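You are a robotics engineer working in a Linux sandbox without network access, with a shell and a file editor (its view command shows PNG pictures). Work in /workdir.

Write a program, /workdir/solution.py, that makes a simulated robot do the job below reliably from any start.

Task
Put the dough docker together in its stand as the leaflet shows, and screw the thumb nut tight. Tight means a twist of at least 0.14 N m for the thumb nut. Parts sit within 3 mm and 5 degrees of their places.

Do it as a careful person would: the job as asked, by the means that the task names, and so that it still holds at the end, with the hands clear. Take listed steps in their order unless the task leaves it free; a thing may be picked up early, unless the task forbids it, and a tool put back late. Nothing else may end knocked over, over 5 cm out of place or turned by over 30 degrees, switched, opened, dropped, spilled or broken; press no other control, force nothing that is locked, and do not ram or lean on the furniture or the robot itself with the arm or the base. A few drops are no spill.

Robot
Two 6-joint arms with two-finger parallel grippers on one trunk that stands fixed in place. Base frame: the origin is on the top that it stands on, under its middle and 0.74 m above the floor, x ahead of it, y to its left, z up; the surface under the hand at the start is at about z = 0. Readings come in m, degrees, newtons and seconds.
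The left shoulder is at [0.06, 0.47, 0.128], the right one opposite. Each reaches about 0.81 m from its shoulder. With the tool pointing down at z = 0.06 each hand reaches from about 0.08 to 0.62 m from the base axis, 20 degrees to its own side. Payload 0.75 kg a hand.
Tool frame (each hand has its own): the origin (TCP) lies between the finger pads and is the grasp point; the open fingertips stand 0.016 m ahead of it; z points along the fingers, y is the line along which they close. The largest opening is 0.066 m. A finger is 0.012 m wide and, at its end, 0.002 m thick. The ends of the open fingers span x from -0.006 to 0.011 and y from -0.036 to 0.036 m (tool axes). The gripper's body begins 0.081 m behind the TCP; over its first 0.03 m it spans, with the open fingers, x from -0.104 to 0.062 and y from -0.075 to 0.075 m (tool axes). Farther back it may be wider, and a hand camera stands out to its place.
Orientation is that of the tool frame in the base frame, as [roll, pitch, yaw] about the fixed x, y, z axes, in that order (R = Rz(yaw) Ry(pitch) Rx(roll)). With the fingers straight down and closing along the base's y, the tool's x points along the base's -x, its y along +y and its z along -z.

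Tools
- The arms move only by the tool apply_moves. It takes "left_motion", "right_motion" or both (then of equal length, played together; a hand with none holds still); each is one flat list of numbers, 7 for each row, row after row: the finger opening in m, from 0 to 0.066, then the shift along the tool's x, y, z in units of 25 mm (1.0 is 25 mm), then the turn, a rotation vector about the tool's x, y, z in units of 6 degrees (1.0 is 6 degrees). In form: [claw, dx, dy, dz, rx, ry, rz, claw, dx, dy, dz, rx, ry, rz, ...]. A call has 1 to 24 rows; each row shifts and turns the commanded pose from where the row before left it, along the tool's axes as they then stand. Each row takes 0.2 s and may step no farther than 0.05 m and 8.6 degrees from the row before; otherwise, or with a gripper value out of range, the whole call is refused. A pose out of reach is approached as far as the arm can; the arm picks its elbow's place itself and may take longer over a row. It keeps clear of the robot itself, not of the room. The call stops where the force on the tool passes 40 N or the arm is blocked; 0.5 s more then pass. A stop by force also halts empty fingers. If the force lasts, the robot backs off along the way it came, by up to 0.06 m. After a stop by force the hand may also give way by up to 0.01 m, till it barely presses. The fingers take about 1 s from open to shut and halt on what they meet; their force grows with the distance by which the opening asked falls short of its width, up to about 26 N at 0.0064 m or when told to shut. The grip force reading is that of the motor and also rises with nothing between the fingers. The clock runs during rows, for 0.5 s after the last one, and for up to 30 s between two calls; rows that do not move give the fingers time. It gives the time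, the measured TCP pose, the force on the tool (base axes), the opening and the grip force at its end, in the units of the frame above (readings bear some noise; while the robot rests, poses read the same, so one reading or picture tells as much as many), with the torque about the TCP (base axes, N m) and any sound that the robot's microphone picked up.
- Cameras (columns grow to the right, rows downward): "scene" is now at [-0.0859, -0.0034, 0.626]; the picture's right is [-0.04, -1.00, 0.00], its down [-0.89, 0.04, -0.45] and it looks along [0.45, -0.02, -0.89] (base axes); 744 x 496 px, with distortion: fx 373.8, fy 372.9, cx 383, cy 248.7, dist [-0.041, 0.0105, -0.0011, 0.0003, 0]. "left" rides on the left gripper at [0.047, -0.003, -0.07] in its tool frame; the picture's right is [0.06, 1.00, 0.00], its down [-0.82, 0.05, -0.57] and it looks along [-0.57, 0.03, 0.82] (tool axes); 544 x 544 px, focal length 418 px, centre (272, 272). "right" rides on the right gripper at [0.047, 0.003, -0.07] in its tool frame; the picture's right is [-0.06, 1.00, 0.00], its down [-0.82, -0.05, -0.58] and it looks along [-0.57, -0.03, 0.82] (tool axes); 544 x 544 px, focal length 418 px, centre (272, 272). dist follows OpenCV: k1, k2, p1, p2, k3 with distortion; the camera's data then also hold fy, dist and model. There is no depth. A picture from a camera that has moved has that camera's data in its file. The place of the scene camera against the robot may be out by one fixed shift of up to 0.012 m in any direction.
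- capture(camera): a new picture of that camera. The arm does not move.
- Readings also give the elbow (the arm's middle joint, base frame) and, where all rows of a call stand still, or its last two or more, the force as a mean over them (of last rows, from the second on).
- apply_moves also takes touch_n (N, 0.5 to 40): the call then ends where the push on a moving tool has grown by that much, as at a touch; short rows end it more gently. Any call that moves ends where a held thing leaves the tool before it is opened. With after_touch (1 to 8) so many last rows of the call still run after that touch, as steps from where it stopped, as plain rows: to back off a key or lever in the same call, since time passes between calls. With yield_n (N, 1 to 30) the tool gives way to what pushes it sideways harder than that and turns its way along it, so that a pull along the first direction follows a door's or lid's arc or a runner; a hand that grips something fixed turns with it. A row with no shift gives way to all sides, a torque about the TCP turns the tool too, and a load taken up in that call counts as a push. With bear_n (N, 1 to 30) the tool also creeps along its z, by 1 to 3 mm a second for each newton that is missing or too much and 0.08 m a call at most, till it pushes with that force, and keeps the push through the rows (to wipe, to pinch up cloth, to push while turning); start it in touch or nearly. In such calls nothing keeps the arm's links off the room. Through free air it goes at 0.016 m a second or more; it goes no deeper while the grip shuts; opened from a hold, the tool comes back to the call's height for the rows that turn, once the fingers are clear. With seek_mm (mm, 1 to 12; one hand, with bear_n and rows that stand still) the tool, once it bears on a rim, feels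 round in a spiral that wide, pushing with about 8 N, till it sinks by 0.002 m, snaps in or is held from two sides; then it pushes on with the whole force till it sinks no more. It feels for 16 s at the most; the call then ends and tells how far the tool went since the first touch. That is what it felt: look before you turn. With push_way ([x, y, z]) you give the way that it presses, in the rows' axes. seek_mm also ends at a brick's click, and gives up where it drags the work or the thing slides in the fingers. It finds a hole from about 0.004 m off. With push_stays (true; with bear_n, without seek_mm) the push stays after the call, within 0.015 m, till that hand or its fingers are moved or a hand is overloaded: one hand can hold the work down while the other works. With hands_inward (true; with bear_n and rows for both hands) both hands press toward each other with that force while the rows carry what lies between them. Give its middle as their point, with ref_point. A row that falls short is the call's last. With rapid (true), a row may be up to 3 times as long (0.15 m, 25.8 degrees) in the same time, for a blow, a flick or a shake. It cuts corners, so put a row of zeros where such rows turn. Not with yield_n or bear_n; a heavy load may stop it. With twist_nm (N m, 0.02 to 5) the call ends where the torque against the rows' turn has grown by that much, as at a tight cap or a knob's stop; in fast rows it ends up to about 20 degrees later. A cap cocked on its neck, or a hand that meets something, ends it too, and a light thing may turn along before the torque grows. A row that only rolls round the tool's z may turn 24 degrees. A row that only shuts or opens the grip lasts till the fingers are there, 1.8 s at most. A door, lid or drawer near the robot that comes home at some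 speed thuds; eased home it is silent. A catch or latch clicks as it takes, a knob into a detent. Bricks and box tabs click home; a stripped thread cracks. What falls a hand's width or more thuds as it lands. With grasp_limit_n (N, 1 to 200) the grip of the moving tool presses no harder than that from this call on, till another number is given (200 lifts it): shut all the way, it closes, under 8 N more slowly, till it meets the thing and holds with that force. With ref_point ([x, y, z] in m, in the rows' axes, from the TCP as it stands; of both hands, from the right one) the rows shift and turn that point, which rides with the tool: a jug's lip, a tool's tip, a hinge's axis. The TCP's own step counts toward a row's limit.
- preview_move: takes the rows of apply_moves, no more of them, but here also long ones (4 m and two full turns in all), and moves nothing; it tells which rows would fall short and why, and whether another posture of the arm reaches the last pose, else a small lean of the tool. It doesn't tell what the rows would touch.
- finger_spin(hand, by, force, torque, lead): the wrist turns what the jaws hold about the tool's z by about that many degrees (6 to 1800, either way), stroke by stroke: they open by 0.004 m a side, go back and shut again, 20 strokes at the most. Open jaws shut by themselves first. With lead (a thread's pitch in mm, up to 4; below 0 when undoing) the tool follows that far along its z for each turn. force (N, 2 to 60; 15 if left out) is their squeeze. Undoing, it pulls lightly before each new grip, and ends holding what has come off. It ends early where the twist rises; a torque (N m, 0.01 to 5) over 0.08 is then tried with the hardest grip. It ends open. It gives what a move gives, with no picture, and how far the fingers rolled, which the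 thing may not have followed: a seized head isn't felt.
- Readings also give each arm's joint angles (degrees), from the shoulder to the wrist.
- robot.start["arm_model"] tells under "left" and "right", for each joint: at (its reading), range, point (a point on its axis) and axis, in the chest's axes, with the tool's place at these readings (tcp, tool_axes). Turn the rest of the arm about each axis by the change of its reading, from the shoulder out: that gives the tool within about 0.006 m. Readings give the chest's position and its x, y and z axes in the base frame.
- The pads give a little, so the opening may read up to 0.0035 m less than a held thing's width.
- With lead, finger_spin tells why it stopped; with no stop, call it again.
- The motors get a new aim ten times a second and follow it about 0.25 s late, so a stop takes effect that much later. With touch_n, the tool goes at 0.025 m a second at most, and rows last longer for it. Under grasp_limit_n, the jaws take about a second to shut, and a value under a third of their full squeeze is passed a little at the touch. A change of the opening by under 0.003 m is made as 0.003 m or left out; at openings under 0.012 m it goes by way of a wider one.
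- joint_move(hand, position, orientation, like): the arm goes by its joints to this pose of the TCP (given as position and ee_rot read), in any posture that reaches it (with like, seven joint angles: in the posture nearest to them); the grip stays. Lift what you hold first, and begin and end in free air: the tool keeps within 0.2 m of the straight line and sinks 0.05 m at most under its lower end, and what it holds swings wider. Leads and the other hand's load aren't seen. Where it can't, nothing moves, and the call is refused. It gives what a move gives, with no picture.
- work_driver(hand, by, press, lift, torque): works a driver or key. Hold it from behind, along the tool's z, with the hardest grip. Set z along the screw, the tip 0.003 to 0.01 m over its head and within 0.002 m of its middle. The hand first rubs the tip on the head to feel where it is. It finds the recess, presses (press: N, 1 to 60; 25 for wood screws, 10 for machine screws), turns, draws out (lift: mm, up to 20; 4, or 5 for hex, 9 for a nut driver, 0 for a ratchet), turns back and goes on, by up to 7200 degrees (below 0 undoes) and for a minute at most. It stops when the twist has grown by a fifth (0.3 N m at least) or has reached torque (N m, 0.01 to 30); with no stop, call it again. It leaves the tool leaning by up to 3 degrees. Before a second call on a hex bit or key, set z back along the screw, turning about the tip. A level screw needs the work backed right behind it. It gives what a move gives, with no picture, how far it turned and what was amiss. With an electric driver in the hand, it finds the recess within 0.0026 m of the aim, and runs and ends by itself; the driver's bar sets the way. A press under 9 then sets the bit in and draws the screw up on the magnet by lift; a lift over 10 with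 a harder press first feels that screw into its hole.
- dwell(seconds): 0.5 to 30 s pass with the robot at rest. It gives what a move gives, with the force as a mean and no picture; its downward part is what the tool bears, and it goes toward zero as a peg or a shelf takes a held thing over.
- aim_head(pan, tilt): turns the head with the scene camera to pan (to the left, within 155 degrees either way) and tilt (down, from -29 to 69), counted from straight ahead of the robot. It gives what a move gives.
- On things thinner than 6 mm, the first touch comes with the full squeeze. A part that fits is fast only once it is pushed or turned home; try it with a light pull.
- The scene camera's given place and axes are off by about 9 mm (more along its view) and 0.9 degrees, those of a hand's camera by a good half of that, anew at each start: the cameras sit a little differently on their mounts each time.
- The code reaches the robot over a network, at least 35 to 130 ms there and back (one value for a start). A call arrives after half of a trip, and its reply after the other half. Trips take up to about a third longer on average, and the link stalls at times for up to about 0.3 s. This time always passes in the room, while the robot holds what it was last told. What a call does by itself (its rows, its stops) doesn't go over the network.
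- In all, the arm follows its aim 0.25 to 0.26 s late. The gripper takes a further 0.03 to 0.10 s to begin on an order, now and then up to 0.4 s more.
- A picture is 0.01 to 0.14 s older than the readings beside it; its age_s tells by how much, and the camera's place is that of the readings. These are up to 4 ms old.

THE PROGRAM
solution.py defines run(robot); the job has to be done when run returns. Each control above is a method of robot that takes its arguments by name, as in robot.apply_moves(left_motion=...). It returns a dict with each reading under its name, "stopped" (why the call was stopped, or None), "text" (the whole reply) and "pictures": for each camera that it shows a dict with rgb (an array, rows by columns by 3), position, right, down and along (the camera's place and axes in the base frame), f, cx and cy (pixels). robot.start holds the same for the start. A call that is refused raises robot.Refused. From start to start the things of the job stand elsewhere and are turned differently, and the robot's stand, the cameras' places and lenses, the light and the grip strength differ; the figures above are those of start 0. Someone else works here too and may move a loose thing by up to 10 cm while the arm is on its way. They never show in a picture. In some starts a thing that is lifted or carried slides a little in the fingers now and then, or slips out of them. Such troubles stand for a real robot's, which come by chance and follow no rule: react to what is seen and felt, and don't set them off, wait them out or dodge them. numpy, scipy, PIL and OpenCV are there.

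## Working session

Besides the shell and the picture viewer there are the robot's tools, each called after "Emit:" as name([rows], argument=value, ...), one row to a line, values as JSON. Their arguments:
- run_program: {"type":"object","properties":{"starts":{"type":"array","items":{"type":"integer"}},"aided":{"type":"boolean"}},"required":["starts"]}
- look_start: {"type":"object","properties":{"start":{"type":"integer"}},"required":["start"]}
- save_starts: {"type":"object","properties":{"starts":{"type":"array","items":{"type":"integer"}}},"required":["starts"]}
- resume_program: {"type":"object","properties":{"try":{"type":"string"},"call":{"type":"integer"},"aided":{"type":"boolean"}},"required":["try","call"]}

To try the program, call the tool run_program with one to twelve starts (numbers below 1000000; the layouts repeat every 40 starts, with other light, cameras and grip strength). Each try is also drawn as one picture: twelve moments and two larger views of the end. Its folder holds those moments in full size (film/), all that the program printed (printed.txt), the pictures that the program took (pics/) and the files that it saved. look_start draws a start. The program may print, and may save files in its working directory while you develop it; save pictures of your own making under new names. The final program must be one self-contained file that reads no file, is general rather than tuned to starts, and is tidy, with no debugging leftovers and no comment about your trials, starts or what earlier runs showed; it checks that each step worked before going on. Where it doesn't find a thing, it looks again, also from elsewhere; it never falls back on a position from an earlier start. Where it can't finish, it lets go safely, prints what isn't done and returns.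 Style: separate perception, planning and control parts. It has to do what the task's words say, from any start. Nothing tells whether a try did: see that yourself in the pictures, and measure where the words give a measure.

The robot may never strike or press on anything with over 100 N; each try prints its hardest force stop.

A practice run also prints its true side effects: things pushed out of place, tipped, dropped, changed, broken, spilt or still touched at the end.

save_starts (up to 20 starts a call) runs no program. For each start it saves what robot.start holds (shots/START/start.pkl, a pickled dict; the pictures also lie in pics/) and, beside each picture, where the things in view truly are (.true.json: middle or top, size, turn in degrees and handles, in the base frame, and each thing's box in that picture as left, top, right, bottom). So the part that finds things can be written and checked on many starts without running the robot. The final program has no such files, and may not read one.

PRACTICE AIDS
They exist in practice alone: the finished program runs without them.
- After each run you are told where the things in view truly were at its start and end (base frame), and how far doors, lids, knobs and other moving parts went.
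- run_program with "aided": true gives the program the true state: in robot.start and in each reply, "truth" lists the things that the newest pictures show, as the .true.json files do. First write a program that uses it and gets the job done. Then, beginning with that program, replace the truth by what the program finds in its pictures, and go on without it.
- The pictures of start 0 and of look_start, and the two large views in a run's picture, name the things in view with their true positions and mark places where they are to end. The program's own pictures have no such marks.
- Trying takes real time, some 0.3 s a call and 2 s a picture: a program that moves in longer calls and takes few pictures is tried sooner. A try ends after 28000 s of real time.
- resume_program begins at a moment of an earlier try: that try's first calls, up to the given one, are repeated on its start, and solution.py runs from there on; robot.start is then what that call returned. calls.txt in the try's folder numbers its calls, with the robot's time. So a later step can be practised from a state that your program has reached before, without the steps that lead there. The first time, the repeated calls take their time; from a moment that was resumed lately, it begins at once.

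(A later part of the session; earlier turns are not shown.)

Emit:
run_program(starts=[82,83,88,90,95,98,99,108,109,114,131,146], aided=true)

```text
start 82: the program ran to its end; ended at 237 s after 206 calls; force stops 0; side effects: none; picture: runs/022_start82/film.png
truly, at the start (base frame, m): end bush middle [0.214, -0.292, 0.013], turned 121.0 degrees; pin wheel middle [0.023, 0.208, 0.014], turned -147.0 degrees; spacer ring middle [0.014, -0.327, 0.01], turned 2.0 degrees; pin wheel middle [0.072, 0.287, 0.014], turned -90.0 degrees; spacer ring middle [0.107, -0.159, 0.01], turned 20.0 degrees; pin wheel middle [0.122, 0.165, 0.014], turned 171.0 degrees; spacer ring middle [0.05, -0.242, 0.013], turned -118.0 degrees; pin wheel middle [0.162, 0.287, 0.014], turned -90.0 degrees; spacer ring middle [0.101, -0.314, 0.013], turned -22.0 degrees; pin wheel middle [0.205, 0.193, 0.014], turned -90.0 degrees; end bush middle [0.145, -0.265, 0.013], turned -16.0 degrees; thumb nut middle [0.179, -0.211, 0.017], turned -15.0 degrees; dough docker leaflet middle [0.387, 0.092, 0.133], turned -89.0 degrees; docker handle middle [0.167, -0.024, 0.084], turned -90.0 degrees; docker stand middle [0.167, -0.01, 0.045], turned -90.0 degrees; blue wheel board middle [0.117, 0.24, 0.004], turned -90.0 degrees
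truly, at the end (base frame, m): end bush middle [0.215, -0.291, 0.013], turned 121.0 degrees; pin wheel middle [0.023, 0.208, 0.014], turned -147.0 degrees; spacer ring middle [0.129, -0.201, 0.013], turned -81.0 degrees; pin wheel middle [0.072, 0.287, 0.014], turned -90.0 degrees; spacer ring middle [0.223, -0.182, 0.013], turned 41.0 degrees; pin wheel middle [0.122, 0.165, 0.014], turned 171.0 degrees; spacer ring middle [0.051, -0.239, 0.013], turned -118.0 degrees; pin wheel middle [0.162, 0.287, 0.014], turned -90.0 degrees; spacer ring middle [0.11, -0.294, 0.013], turned -22.0 degrees; pin wheel middle [0.205, 0.193, 0.014], turned -90.0 degrees; end bush middle [0.146, -0.263, 0.013], turned -16.0 degrees; thumb nut middle [0.181, -0.209, 0.017], turned -16.0 degrees; dough docker leaflet middle [0.387, 0.092, 0.133], turned -89.0 degrees; blue wheel board middle [0.117, 0.24, 0.004], turned -90.0 degrees; yellow parts board middle [0.108, -0.238, 0.004], turned -90.0 degrees; napkin middle [0.312, -0.521, 0.016], its own corners [[0.353, -0.553, 0.001], [0.301, -0.612, 0.016], [0.208, -0.491, 0.001], [0.41, -0.395, 0.001]], 34% lying open
Setback: the right arm was stopped: stopped in row 9 (right hand): the held thing left the tool; the commanded pose is now the measured one.

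start 83: the program ran to its end; ended at 240 s after 200 calls; force stops 0; side effects: none; picture: runs/022_start83/film.png
truly, at the start (base frame, m): end bush middle [0.187, -0.264, 0.013], turned 92.0 degrees; pin wheel middle [0.057, 0.223, 0.014], turned -84.0 degrees; spacer ring middle [0.215, -0.319, 0.011], turned 37.0 degrees; pin wheel middle [0.279, 0.188, 0.014], turned 96.0 degrees; spacer ring middle [0.03, -0.217, 0.013], turned -132.0 degrees; pin wheel middle [0.145, 0.216, 0.014], turned -90.0 degrees; spacer ring middle [0.097, -0.235, 0.013], turned 154.0 degrees; pin wheel middle [0.212, 0.287, 0.014], turned -90.0 degrees; spacer ring middle [0.263, -0.278, 0.013], turned -19.0 degrees; pin wheel middle [0.024, 0.302, 0.011], turned -131.0 degrees; end bush middle [0.015, -0.157, 0.009], turned 44.0 degrees; thumb nut middle [0.011, -0.31, 0.013], turned 79.0 degrees; dough docker leaflet middle [0.434, 0.01, 0.133], turned -87.0 degrees; docker handle middle [0.217, -0.024, 0.084], turned -90.0 degrees; docker stand middle [0.217, -0.01, 0.045], turned -90.0 degrees; yellow parts board middle [0.157, -0.24, 0.004], turned -90.0 degrees
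truly, at the end (base frame, m): end bush middle [0.187, -0.264, 0.013], turned 92.0 degrees; pin wheel middle [0.057, 0.223, 0.014], turned -84.0 degrees; spacer ring middle [0.236, -0.24, 0.013], turned -93.0 degrees; pin wheel middle [0.279, 0.188, 0.014], turned 96.0 degrees; spacer ring middle [0.03, -0.217, 0.013], turned -132.0 degrees; pin wheel middle [0.145, 0.216, 0.014], turned -90.0 degrees; spacer ring middle [0.097, -0.235, 0.013], turned 154.0 degrees; pin wheel middle [0.212, 0.287, 0.014], turned -90.0 degrees; spacer ring middle [0.263, -0.278, 0.013], turned -19.0 degrees; pin wheel middle [0.116, 0.302, 0.014], turned -150.0 degrees; end bush middle [0.16, -0.19, 0.013], turned 27.0 degrees; thumb nut middle [0.124, -0.291, 0.017], turned 80.0 degrees; yellow parts board middle [0.157, -0.24, 0.004], turned -90.0 degrees; blue wheel board middle [0.167, 0.24, 0.004], turned -90.0 degrees; docker handle middle [0.217, -0.024, 0.084], turned -90.0 degrees; napkin middle [0.362, -0.521, 0.016], its own corners [[0.403, -0.553, 0.001], [0.351, -0.612, 0.016], [0.258, -0.491, 0.001], [0.46, -0.395, 0.001]], 34% lying open

start 88: the program ran to its end; ended at 149 s after 125 calls; force stops 0; side effects: none; picture: runs/022_start88/film.png
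truly, at the start (base frame, m): end bush middle [0.183, -0.335, 0.013], turned 87.0 degrees; pin wheel middle [0.032, 0.146, 0.014], turned 94.0 degrees; spacer ring middle [0.064, -0.34, 0.013], turned 72.0 degrees; pin wheel middle [0.107, 0.214, 0.014], turned -105.0 degrees; spacer ring middle [0.203, -0.262, 0.013], turned -115.0 degrees; pin wheel middle [0.128, 0.127, 0.014], turned -67.0 degrees; spacer ring middle [0.091, -0.252, 0.013], turned -164.0 degrees; pin wheel middle [0.193, 0.246, 0.014], turned -89.0 degrees; spacer ring middle [0.11, -0.209, 0.01], turned 135.0 degrees; pin wheel middle [0.029, 0.218, 0.014], turned 94.0 degrees; end bush middle [0.263, -0.315, 0.013], turned -89.0 degrees; thumb nut middle [0.259, -0.246, 0.017], turned -54.0 degrees; docker handle middle [0.217, -0.074, 0.084], turned -90.0 degrees; dough docker leaflet middle [0.438, -0.075, 0.133], turned -90.0 degrees; yellow parts board middle [0.178, -0.289, 0.004], turned -89.0 degrees; docker stand middle [0.217, -0.06, 0.045], turned -90.0 degrees
truly, at the end (base frame, m): end bush middle [0.183, -0.335, 0.013], turned 87.0 degrees; pin wheel middle [0.032, 0.146, 0.014], turned 94.0 degrees; spacer ring middle [0.064, -0.34, 0.013], turned 72.0 degrees; pin wheel middle [0.107, 0.214, 0.014], turned -105.0 degrees; spacer ring middle [0.203, -0.262, 0.013], turned -115.0 degrees; pin wheel middle [0.128, 0.127, 0.014], turned -67.0 degrees; spacer ring middle [0.091, -0.252, 0.013], turned -164.0 degrees; pin wheel middle [0.193, 0.246, 0.014], turned -89.0 degrees; spacer ring middle [0.159, -0.232, 0.013], turned 157.0 degrees; pin wheel middle [0.029, 0.218, 0.014], turned 94.0 degrees; end bush middle [0.263, -0.315, 0.013], turned -89.0 degrees; thumb nut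 middle [0.259, -0.246, 0.017], turned -54.0 degrees; yellow parts board middle [0.178, -0.289, 0.004], turned -89.0 degrees; docker handle middle [0.217, -0.074, 0.084], turned -90.0 degrees; blue wheel board middle [0.149, 0.198, 0.004], turned -89.0 degrees; dough docker leaflet middle [0.438, -0.075, 0.133], turned -90.0 degrees
Setback: there is no spacer ring where one seemed to lie.

start 90: the program ran to its end; ended at 321 s after 259 calls; force stops 0; side effects: none; picture: runs/022_start90/film.png
truly, at the start (base frame, m): end bush middle [0.235, -0.251, 0.013], turned 72.0 degrees; pin wheel middle [0.029, 0.193, 0.014], turned -90.0 degrees; spacer ring middle [0.004, -0.319, 0.01], turned 44.0 degrees; pin wheel middle [0.072, 0.287, 0.014], turned -90.0 degrees; spacer ring middle [0.248, -0.184, 0.01], turned -123.0 degrees; pin wheel middle [0.128, 0.161, 0.014], turned -155.0 degrees; spacer ring middle [0.122, -0.278, 0.013], turned -116.0 degrees; pin wheel middle [-0.003, 0.279, 0.014], turned 157.0 degrees; spacer ring middle [0.25, -0.308, 0.005], turned -12.0 degrees; pin wheel middle [0.205, 0.193, 0.014], turned -90.0 degrees; end bush middle [0.006, -0.242, 0.013], turned -97.0 degrees; thumb nut middle [0.182, -0.319, 0.017], turned 109.0 degrees; dough docker leaflet middle [0.39, 0.051, 0.133], turned -92.0 degrees; docker handle middle [0.167, -0.025, 0.084], turned -90.0 degrees; docker stand middle [0.167, -0.01, 0.045], turned -90.0 degrees; yellow parts board middle [0.103, -0.245, 0.004], turned -94.0 degrees
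truly, at the end (base frame, m): end bush middle [0.211, -0.238, 0.013], turned 134.0 degrees; pin wheel middle [0.029, 0.193, 0.014], turned -90.0 degrees; spacer ring middle [0.144, -0.233, 0.013], turned -15.0 degrees; pin wheel middle [0.072, 0.287, 0.014], turned -90.0 degrees; spacer ring middle [0.222, -0.198, 0.013], turned 6.0 degrees; pin wheel middle [0.128, 0.161, 0.014], turned -155.0 degrees; spacer ring middle [0.121, -0.278, 0.013], turned -116.0 degrees; pin wheel middle [0.151, 0.26, 0.014], turned -165.0 degrees; spacer ring middle [0.214, -0.293, 0.013], turned 3.0 degrees; pin wheel middle [0.205, 0.193, 0.014], turned -90.0 degrees; end bush middle [0.179, -0.206, 0.013], turned -162.0 degrees; thumb nut middle [0.181, -0.32, 0.017], turned 108.0 degrees; dough docker leaflet middle [0.39, 0.051, 0.133], turned -92.0 degrees; napkin middle [0.312, -0.521, 0.016], its own corners [[0.352, -0.553, 0.001], [0.3, -0.612, 0.016], [0.208, -0.491, 0.001], [0.41, -0.395, 0.001]], 34% lying open; blue wheel board middle [0.117, 0.24, 0.004], turned -90.0 degrees; yellow parts board middle [0.103, -0.246, 0.004], turned -94.0 degrees

start 95: the program ran to its end; ended at 186 s after 190 calls; force stops 0; side effects: none; picture: runs/022_start95/film.png
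truly, at the start (base frame, m): end bush middle [0.043, -0.297, 0.013], turned -99.0 degrees; pin wheel middle [0.029, 0.193, 0.014], turned -90.0 degrees; spacer ring middle [0.181, -0.243, 0.013], turned -171.0 degrees; pin wheel middle [0.08, 0.276, 0.014], turned 162.0 degrees; spacer ring middle [-0.034, -0.311, 0.01], turned 94.0 degrees; pin wheel middle [0.117, 0.193, 0.014], turned -90.0 degrees; spacer ring middle [-0.007, -0.254, 0.013], turned 130.0 degrees; pin wheel middle [-0.024, 0.277, 0.012], turned -122.0 degrees; spacer ring middle [0.004, -0.173, 0.013], turned -157.0 degrees; pin wheel middle [0.231, 0.174, 0.014], turned 166.0 degrees; end bush middle [0.185, -0.317, 0.012], turned 8.0 degrees; thumb nut middle [0.234, -0.279, 0.017], turned -71.0 degrees; napkin middle [0.312, -0.521, 0.016], its own corners [[0.353, -0.553, 0.001], [0.301, -0.612, 0.016], [0.208, -0.491, 0.001], [0.41, -0.395, 0.001]], 34% lying open; yellow parts board middle [0.107, -0.24, 0.004], turned -90.0 degrees; docker handle middle [0.167, -0.024, 0.084], turned -90.0 degrees; dough docker leaflet middle [0.384, 0.055, 0.133], turned -91.0 degrees
truly, at the end (base frame, m): end bush middle [0.043, -0.297, 0.013], turned -99.0 degrees; pin wheel middle [0.029, 0.193, 0.014], turned -90.0 degrees; spacer ring middle [0.181, -0.243, 0.013], turned -171.0 degrees; pin wheel middle [0.08, 0.276, 0.014], turned 162.0 degrees; spacer ring middle [-0.034, -0.311, 0.01], turned 94.0 degrees; pin wheel middle [0.117, 0.193, 0.014], turned -90.0 degrees; spacer ring middle [-0.007, -0.254, 0.013], turned 130.0 degrees; pin wheel middle [0.171, 0.282, 0.014], turned -104.0 degrees; spacer ring middle [0.004, -0.173, 0.013], turned -157.0 degrees; pin wheel middle [0.231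, 0.174, 0.014], turned 166.0 degrees; end bush middle [0.185, -0.317, 0.012], turned 8.0 degrees; thumb nut middle [0.234, -0.279, 0.017], turned -71.0 degrees; dough docker leaflet middle [0.384, 0.055, 0.133], turned -91.0 degrees; blue wheel board middle [0.117, 0.24, 0.004], turned -90.0 degrees; yellow parts board middle [0.107, -0.24, 0.004], turned -90.0 degrees; napkin middle [0.312, -0.521, 0.016], its own corners [[0.353, -0.553, 0.001], [0.301, -0.612, 0.016], [0.208, -0.491, 0.001], [0.41, -0.395, 0.001]], 34% lying open
Setback: neither hand can take the spacer ring.
Setback: neither hand can take the spacer ring.
Setback: neither hand can take the spacer ring.

start 98: the program ran to its end; ended at 302 s after 256 calls; force stops 0; side effects: none; picture: runs/022_start98/film.png
truly, at the start (base frame, m): end bush middle [0.223, -0.167, 0.013], turned 133.0 degrees; pin wheel middle [0.133, 0.146, 0.014], turned -163.0 degrees; spacer ring middle [0.097, -0.157, 0.01], turned 173.0 degrees; pin wheel middle [0.069, 0.272, 0.014], turned -15.0 degrees; spacer ring middle [0.042, -0.233, 0.013], turned 134.0 degrees; pin wheel middle [-0.007, 0.273, 0.014], turned -14.0 degrees; spacer ring middle [0.205, -0.325, 0.01], turned 178.0 degrees; pin wheel middle [0.01, 0.198, 0.014], turned 84.0 degrees; spacer ring middle [0.018, -0.187, 0.013], turned -155.0 degrees; pin wheel middle [0.205, 0.193, 0.014], turned -90.0 degrees; end bush middle [0.121, -0.215, 0.013], turned -148.0 degrees; thumb nut middle [0.151, -0.277, 0.017], turned -78.0 degrees; dough docker leaflet middle [0.381, 0.064, 0.133], turned -86.0 degrees; docker handle middle [0.167, -0.024, 0.084], turned -90.0 degrees; docker stand middle [0.167, -0.01, 0.045],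 turned -90.0 degrees; blue wheel board middle [0.117, 0.24, 0.004], turned -90.0 degrees
truly, at the end (base frame, m): end bush middle [0.223, -0.167, 0.013], turned 132.0 degrees; pin wheel middle [0.134, 0.179, 0.014], turned -179.0 degrees; spacer ring middle [0.192, -0.238, 0.013], turned -141.0 degrees; pin wheel middle [0.069, 0.272, 0.014], turned -15.0 degrees; spacer ring middle [0.042, -0.232, 0.013], turned 133.0 degrees; pin wheel middle [0.15, 0.262, 0.014], turned 31.0 degrees; spacer ring middle [0.213, -0.3, 0.013], turned 98.0 degrees; pin wheel middle [0.216, 0.302, 0.014], turned 106.0 degrees; spacer ring middle [0.176, -0.183, 0.013], turned -173.0 degrees; pin wheel middle [0.205, 0.193, 0.014], turned -90.0 degrees; end bush middle [0.121, -0.214, 0.013], turned -148.0 degrees; thumb nut middle [0.15, -0.276, 0.017], turned -78.0 degrees; dough docker leaflet middle [0.381, 0.064, 0.133], turned -86.0 degrees; napkin middle [0.312, -0.521, 0.016], its own corners [[0.353, -0.553, 0.001], [0.301, -0.612, 0.016], [0.208, -0.491, 0.001], [0.41, -0.395, 0.001]], 34% lying open; blue wheel board middle [0.117, 0.24, 0.004], turned -90.0 degrees; yellow parts board middle [0.096, -0.237, 0.004], turned -91.0 degrees

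start 99: the program ran to its end; ended at 268 s after 231 calls; force stops 0; side effects: none; picture: runs/022_start99/film.png
truly, at the start (base frame, m): end bush middle [0.088, -0.322, 0.01], turned -59.0 degrees; pin wheel middle [0.016, 0.273, 0.014], turned -74.0 degrees; spacer ring middle [0.168, -0.313, 0.013], turned 29.0 degrees; pin wheel middle [0.098, 0.29, 0.014], turned -176.0 degrees; spacer ring middle [0.137, -0.224, 0.013], turned -50.0 degrees; pin wheel middle [0.09, 0.157, 0.014], turned -109.0 degrees; spacer ring middle [0.098, -0.205, 0.013], turned -13.0 degrees; pin wheel middle [0.175, 0.295, 0.014], turned -55.0 degrees; spacer ring middle [0.199, -0.171, 0.013], turned -102.0 degrees; pin wheel middle [0.233, 0.205, 0.014], turned -118.0 degrees; end bush middle [-0.006, -0.308, 0.013], turned -48.0 degrees; thumb nut middle [-0.022, -0.168, 0.017], turned -68.0 degrees; dough docker leaflet middle [0.388, -0.004, 0.133], turned -92.0 degrees; docker handle middle [0.167, -0.024, 0.084], turned -90.0 degrees; docker stand middle [0.167, -0.01, 0.045], turned -90.0 degrees; yellow parts board middle [0.107, -0.24, 0.004], turned -90.0 degrees
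truly, at the end (base frame, m): end bush middle [0.179, -0.207, 0.013], turned -157.0 degrees; pin wheel middle [0.152, 0.219, 0.014], turned -30.0 degrees; spacer ring middle [0.186, -0.296, 0.013], turned 18.0 degrees; pin wheel middle [0.098, 0.29, 0.014], turned -176.0 degrees; spacer ring middle [0.138, -0.224, 0.013], turned -50.0 degrees; pin wheel middle [0.09, 0.157, 0.014], turned -109.0 degrees; spacer ring middle [0.099, -0.205, 0.013], turned -13.0 degrees; pin wheel middle [0.175, 0.295, 0.014], turned -55.0 degrees; spacer ring middle [0.2, -0.171, 0.013], turned -102.0 degrees; pin wheel middle [0.233, 0.205, 0.014], turned -118.0 degrees; end bush middle [0.2, -0.258, 0.013], turned -102.0 degrees; thumb nut middle [0.128, -0.275, 0.017], turned -47.0 degrees; yellow parts board middle [0.108, -0.24, 0.004], turned -90.0 degrees; blue wheel board middle [0.117, 0.24, 0.004], turned -90.0 degrees; napkin middle [0.312, -0.521, 0.016], its own corners [[0.353, -0.553, 0.001], [0.301, -0.612, 0.016], [0.208, -0.491, 0.001], [0.41, -0.395, 0.001]], 34% lying open; docker handle middle [0.167, -0.024, 0.084], turned -90.0 degrees

start 108: the program ran to its end; ended at 236 s after 197 calls; force stops 0; side effects: none; picture: runs/022_start108/film.png
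truly, at the start (base frame, m): end bush middle [0.102, -0.228, 0.013], turned 66.0 degrees; pin wheel middle [0.056, 0.165, 0.014], turned -2.0 degrees; spacer ring middle [0.022, -0.348, 0.01], turned -5.0 degrees; pin wheel middle [0.062, 0.249, 0.014], turned -1.0 degrees; spacer ring middle [0.236, -0.353, 0.01], turned 59.0 degrees; pin wheel middle [0.153, 0.096, 0.014], turned 163.0 degrees; spacer ring middle [0.207, -0.251, 0.013], turned 40.0 degrees; pin wheel middle [0.15, 0.206, 0.014], turned -34.0 degrees; spacer ring middle [0.295, -0.264, 0.01], turned 148.0 degrees; pin wheel middle [0.276, 0.116, 0.014], turned -31.0 degrees; end bush middle [0.127, -0.313, 0.013], turned 133.0 degrees; thumb nut middle [0.287, -0.207, 0.017], turned 112.0 degrees; docker handle middle [0.217, -0.075, 0.084], turned -90.0 degrees; dough docker leaflet middle [0.432, -0.066, 0.133], turned -92.0 degrees; docker stand middle [0.217, -0.06, 0.045], turned -90.0 degrees; blue wheel board middle [0.167, 0.19, 0.004], turned -90.0 degrees
truly, at the end (base frame, m): end bush middle [0.099, -0.225, 0.013], turned 65.0 degrees; pin wheel middle [0.056, 0.165, 0.014], turned -2.0 degrees; spacer ring middle [0.149, -0.264, 0.013], turned 68.0 degrees; pin wheel middle [0.062, 0.249, 0.014], turned -1.0 degrees; spacer ring middle [0.23, -0.328, 0.013], turned 60.0 degrees; pin wheel middle [0.183, 0.126, 0.014], turned 150.0 degrees; spacer ring middle [0.203, -0.249, 0.013], turned 40.0 degrees; pin wheel middle [0.15, 0.206, 0.014], turned -34.0 degrees; spacer ring middle [0.267, -0.256, 0.013], turned 163.0 degrees; pin wheel middle [0.276, 0.116, 0.014], turned -31.0 degrees; end bush middle [0.123, -0.31, 0.013], turned 132.0 degrees; thumb nut middle [0.284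, -0.206, 0.017], turned 111.0 degrees; docker handle middle [0.217, -0.075, 0.084], turned -90.0 degrees; yellow parts board middle [0.151, -0.266, 0.004], turned -94.0 degrees; blue wheel board middle [0.167, 0.19, 0.004], turned -90.0 degrees; dough docker leaflet middle [0.432, -0.066, 0.133], turned -92.0 degrees

start 109: the program ran to its end; ended at 139 s after 155 calls; force stops 0; side effects: none; picture: runs/022_start109/film.png
truly, at the start (base frame, m): end bush middle [0.186, -0.167, 0.013], turned 129.0 degrees; pin wheel middle [0.115, 0.149, 0.014], turned 142.0 degrees; spacer ring middle [0.219, -0.274, 0.013], turned -137.0 degrees; pin wheel middle [0.072, 0.287, 0.014], turned -90.0 degrees; spacer ring middle [-0.026, -0.315, 0.01], turned 131.0 degrees; pin wheel middle [0.004, 0.269, 0.014], turned 0.0 degrees; spacer ring middle [0.006, -0.241, 0.013], turned -40.0 degrees; pin wheel middle [0.148, 0.295, 0.014], turned 110.0 degrees; spacer ring middle [0.15, -0.241, 0.013], turned 13.0 degrees; pin wheel middle [0.218, 0.2, 0.014], turned -122.0 degrees; end bush middle [0.107, -0.326, 0.01], turned 109.0 degrees; thumb nut middle [0.084, -0.218, 0.017], turned 65.0 degrees; dough docker leaflet middle [0.389, 0.01, 0.133], turned -88.0 degrees; docker handle middle [0.167, -0.024, 0.084], turned -90.0 degrees; docker stand middle [0.167, -0.01, 0.045], turned -90.0 degrees; blue wheel board middle [0.117, 0.24, 0.004], turned -90.0 degrees
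truly, at the end (base frame, m): end bush middle [0.186, -0.167, 0.013], turned 129.0 degrees; pin wheel middle [0.115, 0.149, 0.014], turned 142.0 degrees; spacer ring middle [0.219, -0.274, 0.013], turned -137.0 degrees; pin wheel middle [0.072, 0.287, 0.014], turned -90.0 degrees; spacer ring middle [-0.026, -0.315, 0.01], turned 131.0 degrees; pin wheel middle [0.004, 0.269, 0.014], turned 0.0 degrees; spacer ring middle [0.006, -0.241, 0.013], turned -40.0 degrees; pin wheel middle [0.148, 0.295, 0.014], turned 110.0 degrees; spacer ring middle [0.15, -0.241, 0.013], turned 13.0 degrees; pin wheel middle [0.218, 0.2, 0.014], turned -122.0 degrees; end bush middle [0.107, -0.326, 0.01], turned 109.0 degrees; thumb nut middle [0.084, -0.218, 0.017], turned 65.0 degrees; blue wheel board middle [0.117, 0.24, 0.004], turned -90.0 degrees; yellow parts board middle [0.109, -0.244, 0.004], turned -83.0 degrees; napkin middle [0.312, -0.521, 0.016], its own corners [[0.353, -0.553, 0.001], [0.301, -0.612, 0.016], [0.208, -0.491, 0.001], [0.41, -0.395, 0.001]], 34% lying open; docker handle middle [0.167, -0.024, 0.084], turned -90.0 degrees
Setback: neither hand can take the spacer ring.
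Setback: neither hand can take the spacer ring.
Setback: neither hand can take the spacer ring.

start 114: the program ran to its end; ended at 146 s after 145 calls; force stops 0; side effects: none; picture: runs/022_start114/film.png
truly, at the start (base frame, m): end bush middle [0.047, -0.22, 0.013], turned 138.0 degrees; pin wheel middle [-0.017, 0.237, 0.014], turned 7.0 degrees; spacer ring middle [0.17, -0.197, 0.013], turned 90.0 degrees; pin wheel middle [0.072, 0.287, 0.014], turned -90.0 degrees; spacer ring middle [0.174, -0.305, 0.013], turned 82.0 degrees; pin wheel middle [0.12, 0.146, 0.014], turned 89.0 degrees; spacer ring middle [0.097, -0.171, 0.013], turned 104.0 degrees; pin wheel middle [0.162, 0.287, 0.014], turned -90.0 degrees; spacer ring middle [0.229, -0.175, 0.013], turned -138.0 degrees; pin wheel middle [0.205, 0.193, 0.014], turned -90.0 degrees; end bush middle [-0.036, -0.302, 0.01], turned -162.0 degrees; thumb nut middle [0.075, -0.281, 0.017], turned -172.0 degrees; docker handle middle [0.167, -0.024, 0.084], turned -90.0 degrees; dough docker leaflet middle [0.388, -0.004, 0.133], turned -86.0 degrees; docker stand middle [0.167, -0.01, 0.045], turned -90.0 degrees; blue wheel board middle [0.117, 0.24, 0.004], turned -90.0 degrees
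truly, at the end (base frame, m): end bush middle [0.047, -0.22, 0.013], turned 138.0 degrees; pin wheel middle [-0.017, 0.237, 0.014], turned 7.0 degrees; spacer ring middle [0.17, -0.197, 0.013], turned 90.0 degrees; pin wheel middle [0.072, 0.287, 0.014], turned -90.0 degrees; spacer ring middle [0.174, -0.305, 0.013], turned 82.0 degrees; pin wheel middle [0.12, 0.146, 0.014], turned 89.0 degrees; spacer ring middle [0.097, -0.171, 0.013], turned 104.0 degrees; pin wheel middle [0.162, 0.287, 0.014], turned -90.0 degrees; spacer ring middle [0.229, -0.175, 0.013], turned -138.0 degrees; pin wheel middle [0.205, 0.193, 0.014], turned -90.0 degrees; end bush middle [-0.036, -0.302, 0.01], turned -162.0 degrees; thumb nut middle [0.075, -0.281, 0.017], turned -172.0 degrees; yellow parts board middle [0.107, -0.24, 0.004], turned -90.0 degrees; blue wheel board middle [0.117, 0.24, 0.004], turned -90.0 degrees; napkin middle [0.312, -0.521, 0.016], its own corners [[0.353, -0.553, 0.001], [0.301, -0.612, 0.016], [0.208, -0.491, 0.001], [0.41, -0.395, 0.001]], 34% lying open; docker handle middle [0.167, -0.024, 0.084], turned -90.0 degrees
Setback: neither hand can take the end bush.
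Setback: neither hand can take the end bush.
Setback: neither hand can take the end bush.

start 131: the program ran to its end; ended at 301 s after 256 calls; force stops 0; side effects: none; picture: runs/022_start131/film.png
truly, at the start (base frame, m): end bush middle [0.105, -0.188, 0.013], turned 55.0 degrees; pin wheel middle [-0.022, 0.197, 0.013], turned -113.0 degrees; spacer ring middle [0.247, -0.298, 0.01], turned 21.0 degrees; pin wheel middle [0.072, 0.287, 0.014], turned -90.0 degrees; spacer ring middle [0.002, -0.32, 0.01], turned 0.0 degrees; pin wheel middle [0.095, 0.183, 0.014], turned -25.0 degrees; spacer ring middle [0.159, -0.175, 0.013], turned 163.0 degrees; pin wheel middle [0.162, 0.287, 0.014], turned -90.0 degrees; spacer ring middle [0.143, -0.326, 0.01], turned -5.0 degrees; pin wheel middle [0.217, 0.21, 0.014], turned -17.0 degrees; end bush middle [0.156, -0.27, 0.013], turned -19.0 degrees; thumb nut middle [-0.036, -0.195, 0.014], turned 97.0 degrees; docker handle middle [0.167, -0.025, 0.084], turned -90.0 degrees; dough docker leaflet middle [0.375, 0.05, 0.133], turned -91.0 degrees; docker stand middle [0.167, -0.01, 0.045], turned -90.0 degrees; blue wheel board middle [0.117, 0.24, 0.004], turned -90.0 degrees
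truly, at the end (base frame, m): end bush middle [0.105, -0.188, 0.013], turned 55.0 degrees; pin wheel middle [0.148, 0.216, 0.014], turned -93.0 degrees; spacer ring middle [0.226, -0.237, 0.013], turned 171.0 degrees; pin wheel middle [0.072, 0.287, 0.014], turned -90.0 degrees; spacer ring middle [0.11, -0.29, 0.013], turned -11.0 degrees; pin wheel middle [0.095, 0.183, 0.014], turned -25.0 degrees; spacer ring middle [0.159, -0.175, 0.013], turned 163.0 degrees; pin wheel middle [0.162, 0.287, 0.014], turned -90.0 degrees; spacer ring middle [0.21, -0.278, 0.013], turned 117.0 degrees; pin wheel middle [0.217, 0.21, 0.014], turned -17.0 degrees; end bush middle [0.155, -0.27, 0.013], turned -19.0 degrees; thumb nut middle [0.183, -0.222, 0.017], turned 74.0 degrees; dough docker leaflet middle [0.375, 0.05, 0.133], turned -91.0 degrees; blue wheel board middle [0.117, 0.24, 0.004], turned -90.0 degrees; yellow parts board middle [0.106, -0.24, 0.004], turned -90.0 degrees; napkin middle [0.312, -0.521, 0.016], its own corners [[0.352, -0.553, 0.001], [0.3, -0.612, 0.016], [0.208, -0.491, 0.001], [0.41, -0.395, 0.001]], 34% lying open
Setback: the fingers missed the pin wheel.

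start 146: the program ran to its end; ended at 286 s after 244 calls; force stops 0; side effects: none; picture: runs/022_start146/film.png
truly, at the start (base frame, m): end bush middle [0.215, -0.3, 0.01], turned -30.0 degrees; pin wheel middle [-0.014, 0.301, 0.014], turned 37.0 degrees; spacer ring middle [-0.015, -0.301, 0.01], turned 163.0 degrees; pin wheel middle [0.065, 0.288, 0.014], turned -90.0 degrees; spacer ring middle [0.162, -0.253, 0.013], turned -51.0 degrees; pin wheel middle [0.03, 0.186, 0.014], turned 33.0 degrees; spacer ring middle [0.117, -0.313, 0.01], turned 56.0 degrees; pin wheel middle [0.155, 0.288, 0.014], turned -90.0 degrees; spacer ring middle [-0.032, -0.179, 0.01], turned -90.0 degrees; pin wheel middle [0.176, 0.152, 0.014], turned -87.0 degrees; end bush middle [0.196, -0.166, 0.013], turned -68.0 degrees; thumb nut middle [0.247, -0.156, 0.014], turned -3.0 degrees; dough docker leaflet middle [0.393, 0.097, 0.133], turned -95.0 degrees; docker handle middle [0.167, -0.024, 0.084], turned -90.0 degrees; docker stand middle [0.167, -0.01, 0.045], turned -90.0 degrees; yellow parts board middle [0.115, -0.232, 0.004], turned -81.0 degrees
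truly, at the end (base frame, m): end bush middle [0.216, -0.301, 0.01], turned -29.0 degrees; pin wheel middle [0.161, 0.22, 0.014], turned 14.0 degrees; spacer ring middle [0.131, -0.264, 0.013], turned 168.0 degrees; pin wheel middle [0.065, 0.288, 0.014], turned -90.0 degrees; spacer ring middle [0.163, -0.255, 0.013], turned -50.0 degrees; pin wheel middle [0.03, 0.186, 0.014], turned 33.0 degrees; spacer ring middle [0.236, -0.252, 0.013], turned 112.0 degrees; pin wheel middle [0.155, 0.288, 0.014], turned -90.0 degrees; spacer ring middle [0.163, -0.204, 0.013], turned -56.0 degrees; pin wheel middle [0.176, 0.152, 0.014], turned -87.0 degrees; end bush middle [0.195, -0.167, 0.013], turned -67.0 degrees; thumb nut middle [0.228, -0.214, 0.017], turned -103.0 degrees; dough docker leaflet middle [0.393, 0.097, 0.133], turned -95.0 degrees; yellow parts board middle [0.116, -0.234, 0.004], turned -80.0 degrees; napkin middle [0.312, -0.521, 0.016], its own corners [[0.353, -0.553, 0.001], [0.301, -0.612, 0.016], [0.208, -0.491, 0.001], [0.41, -0.395, 0.001]], 34% lying open; blue wheel board middle [0.11, 0.241, 0.004], turned -90.0 degrees
Setback: there is no spacer ring where one seemed to lie.
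```

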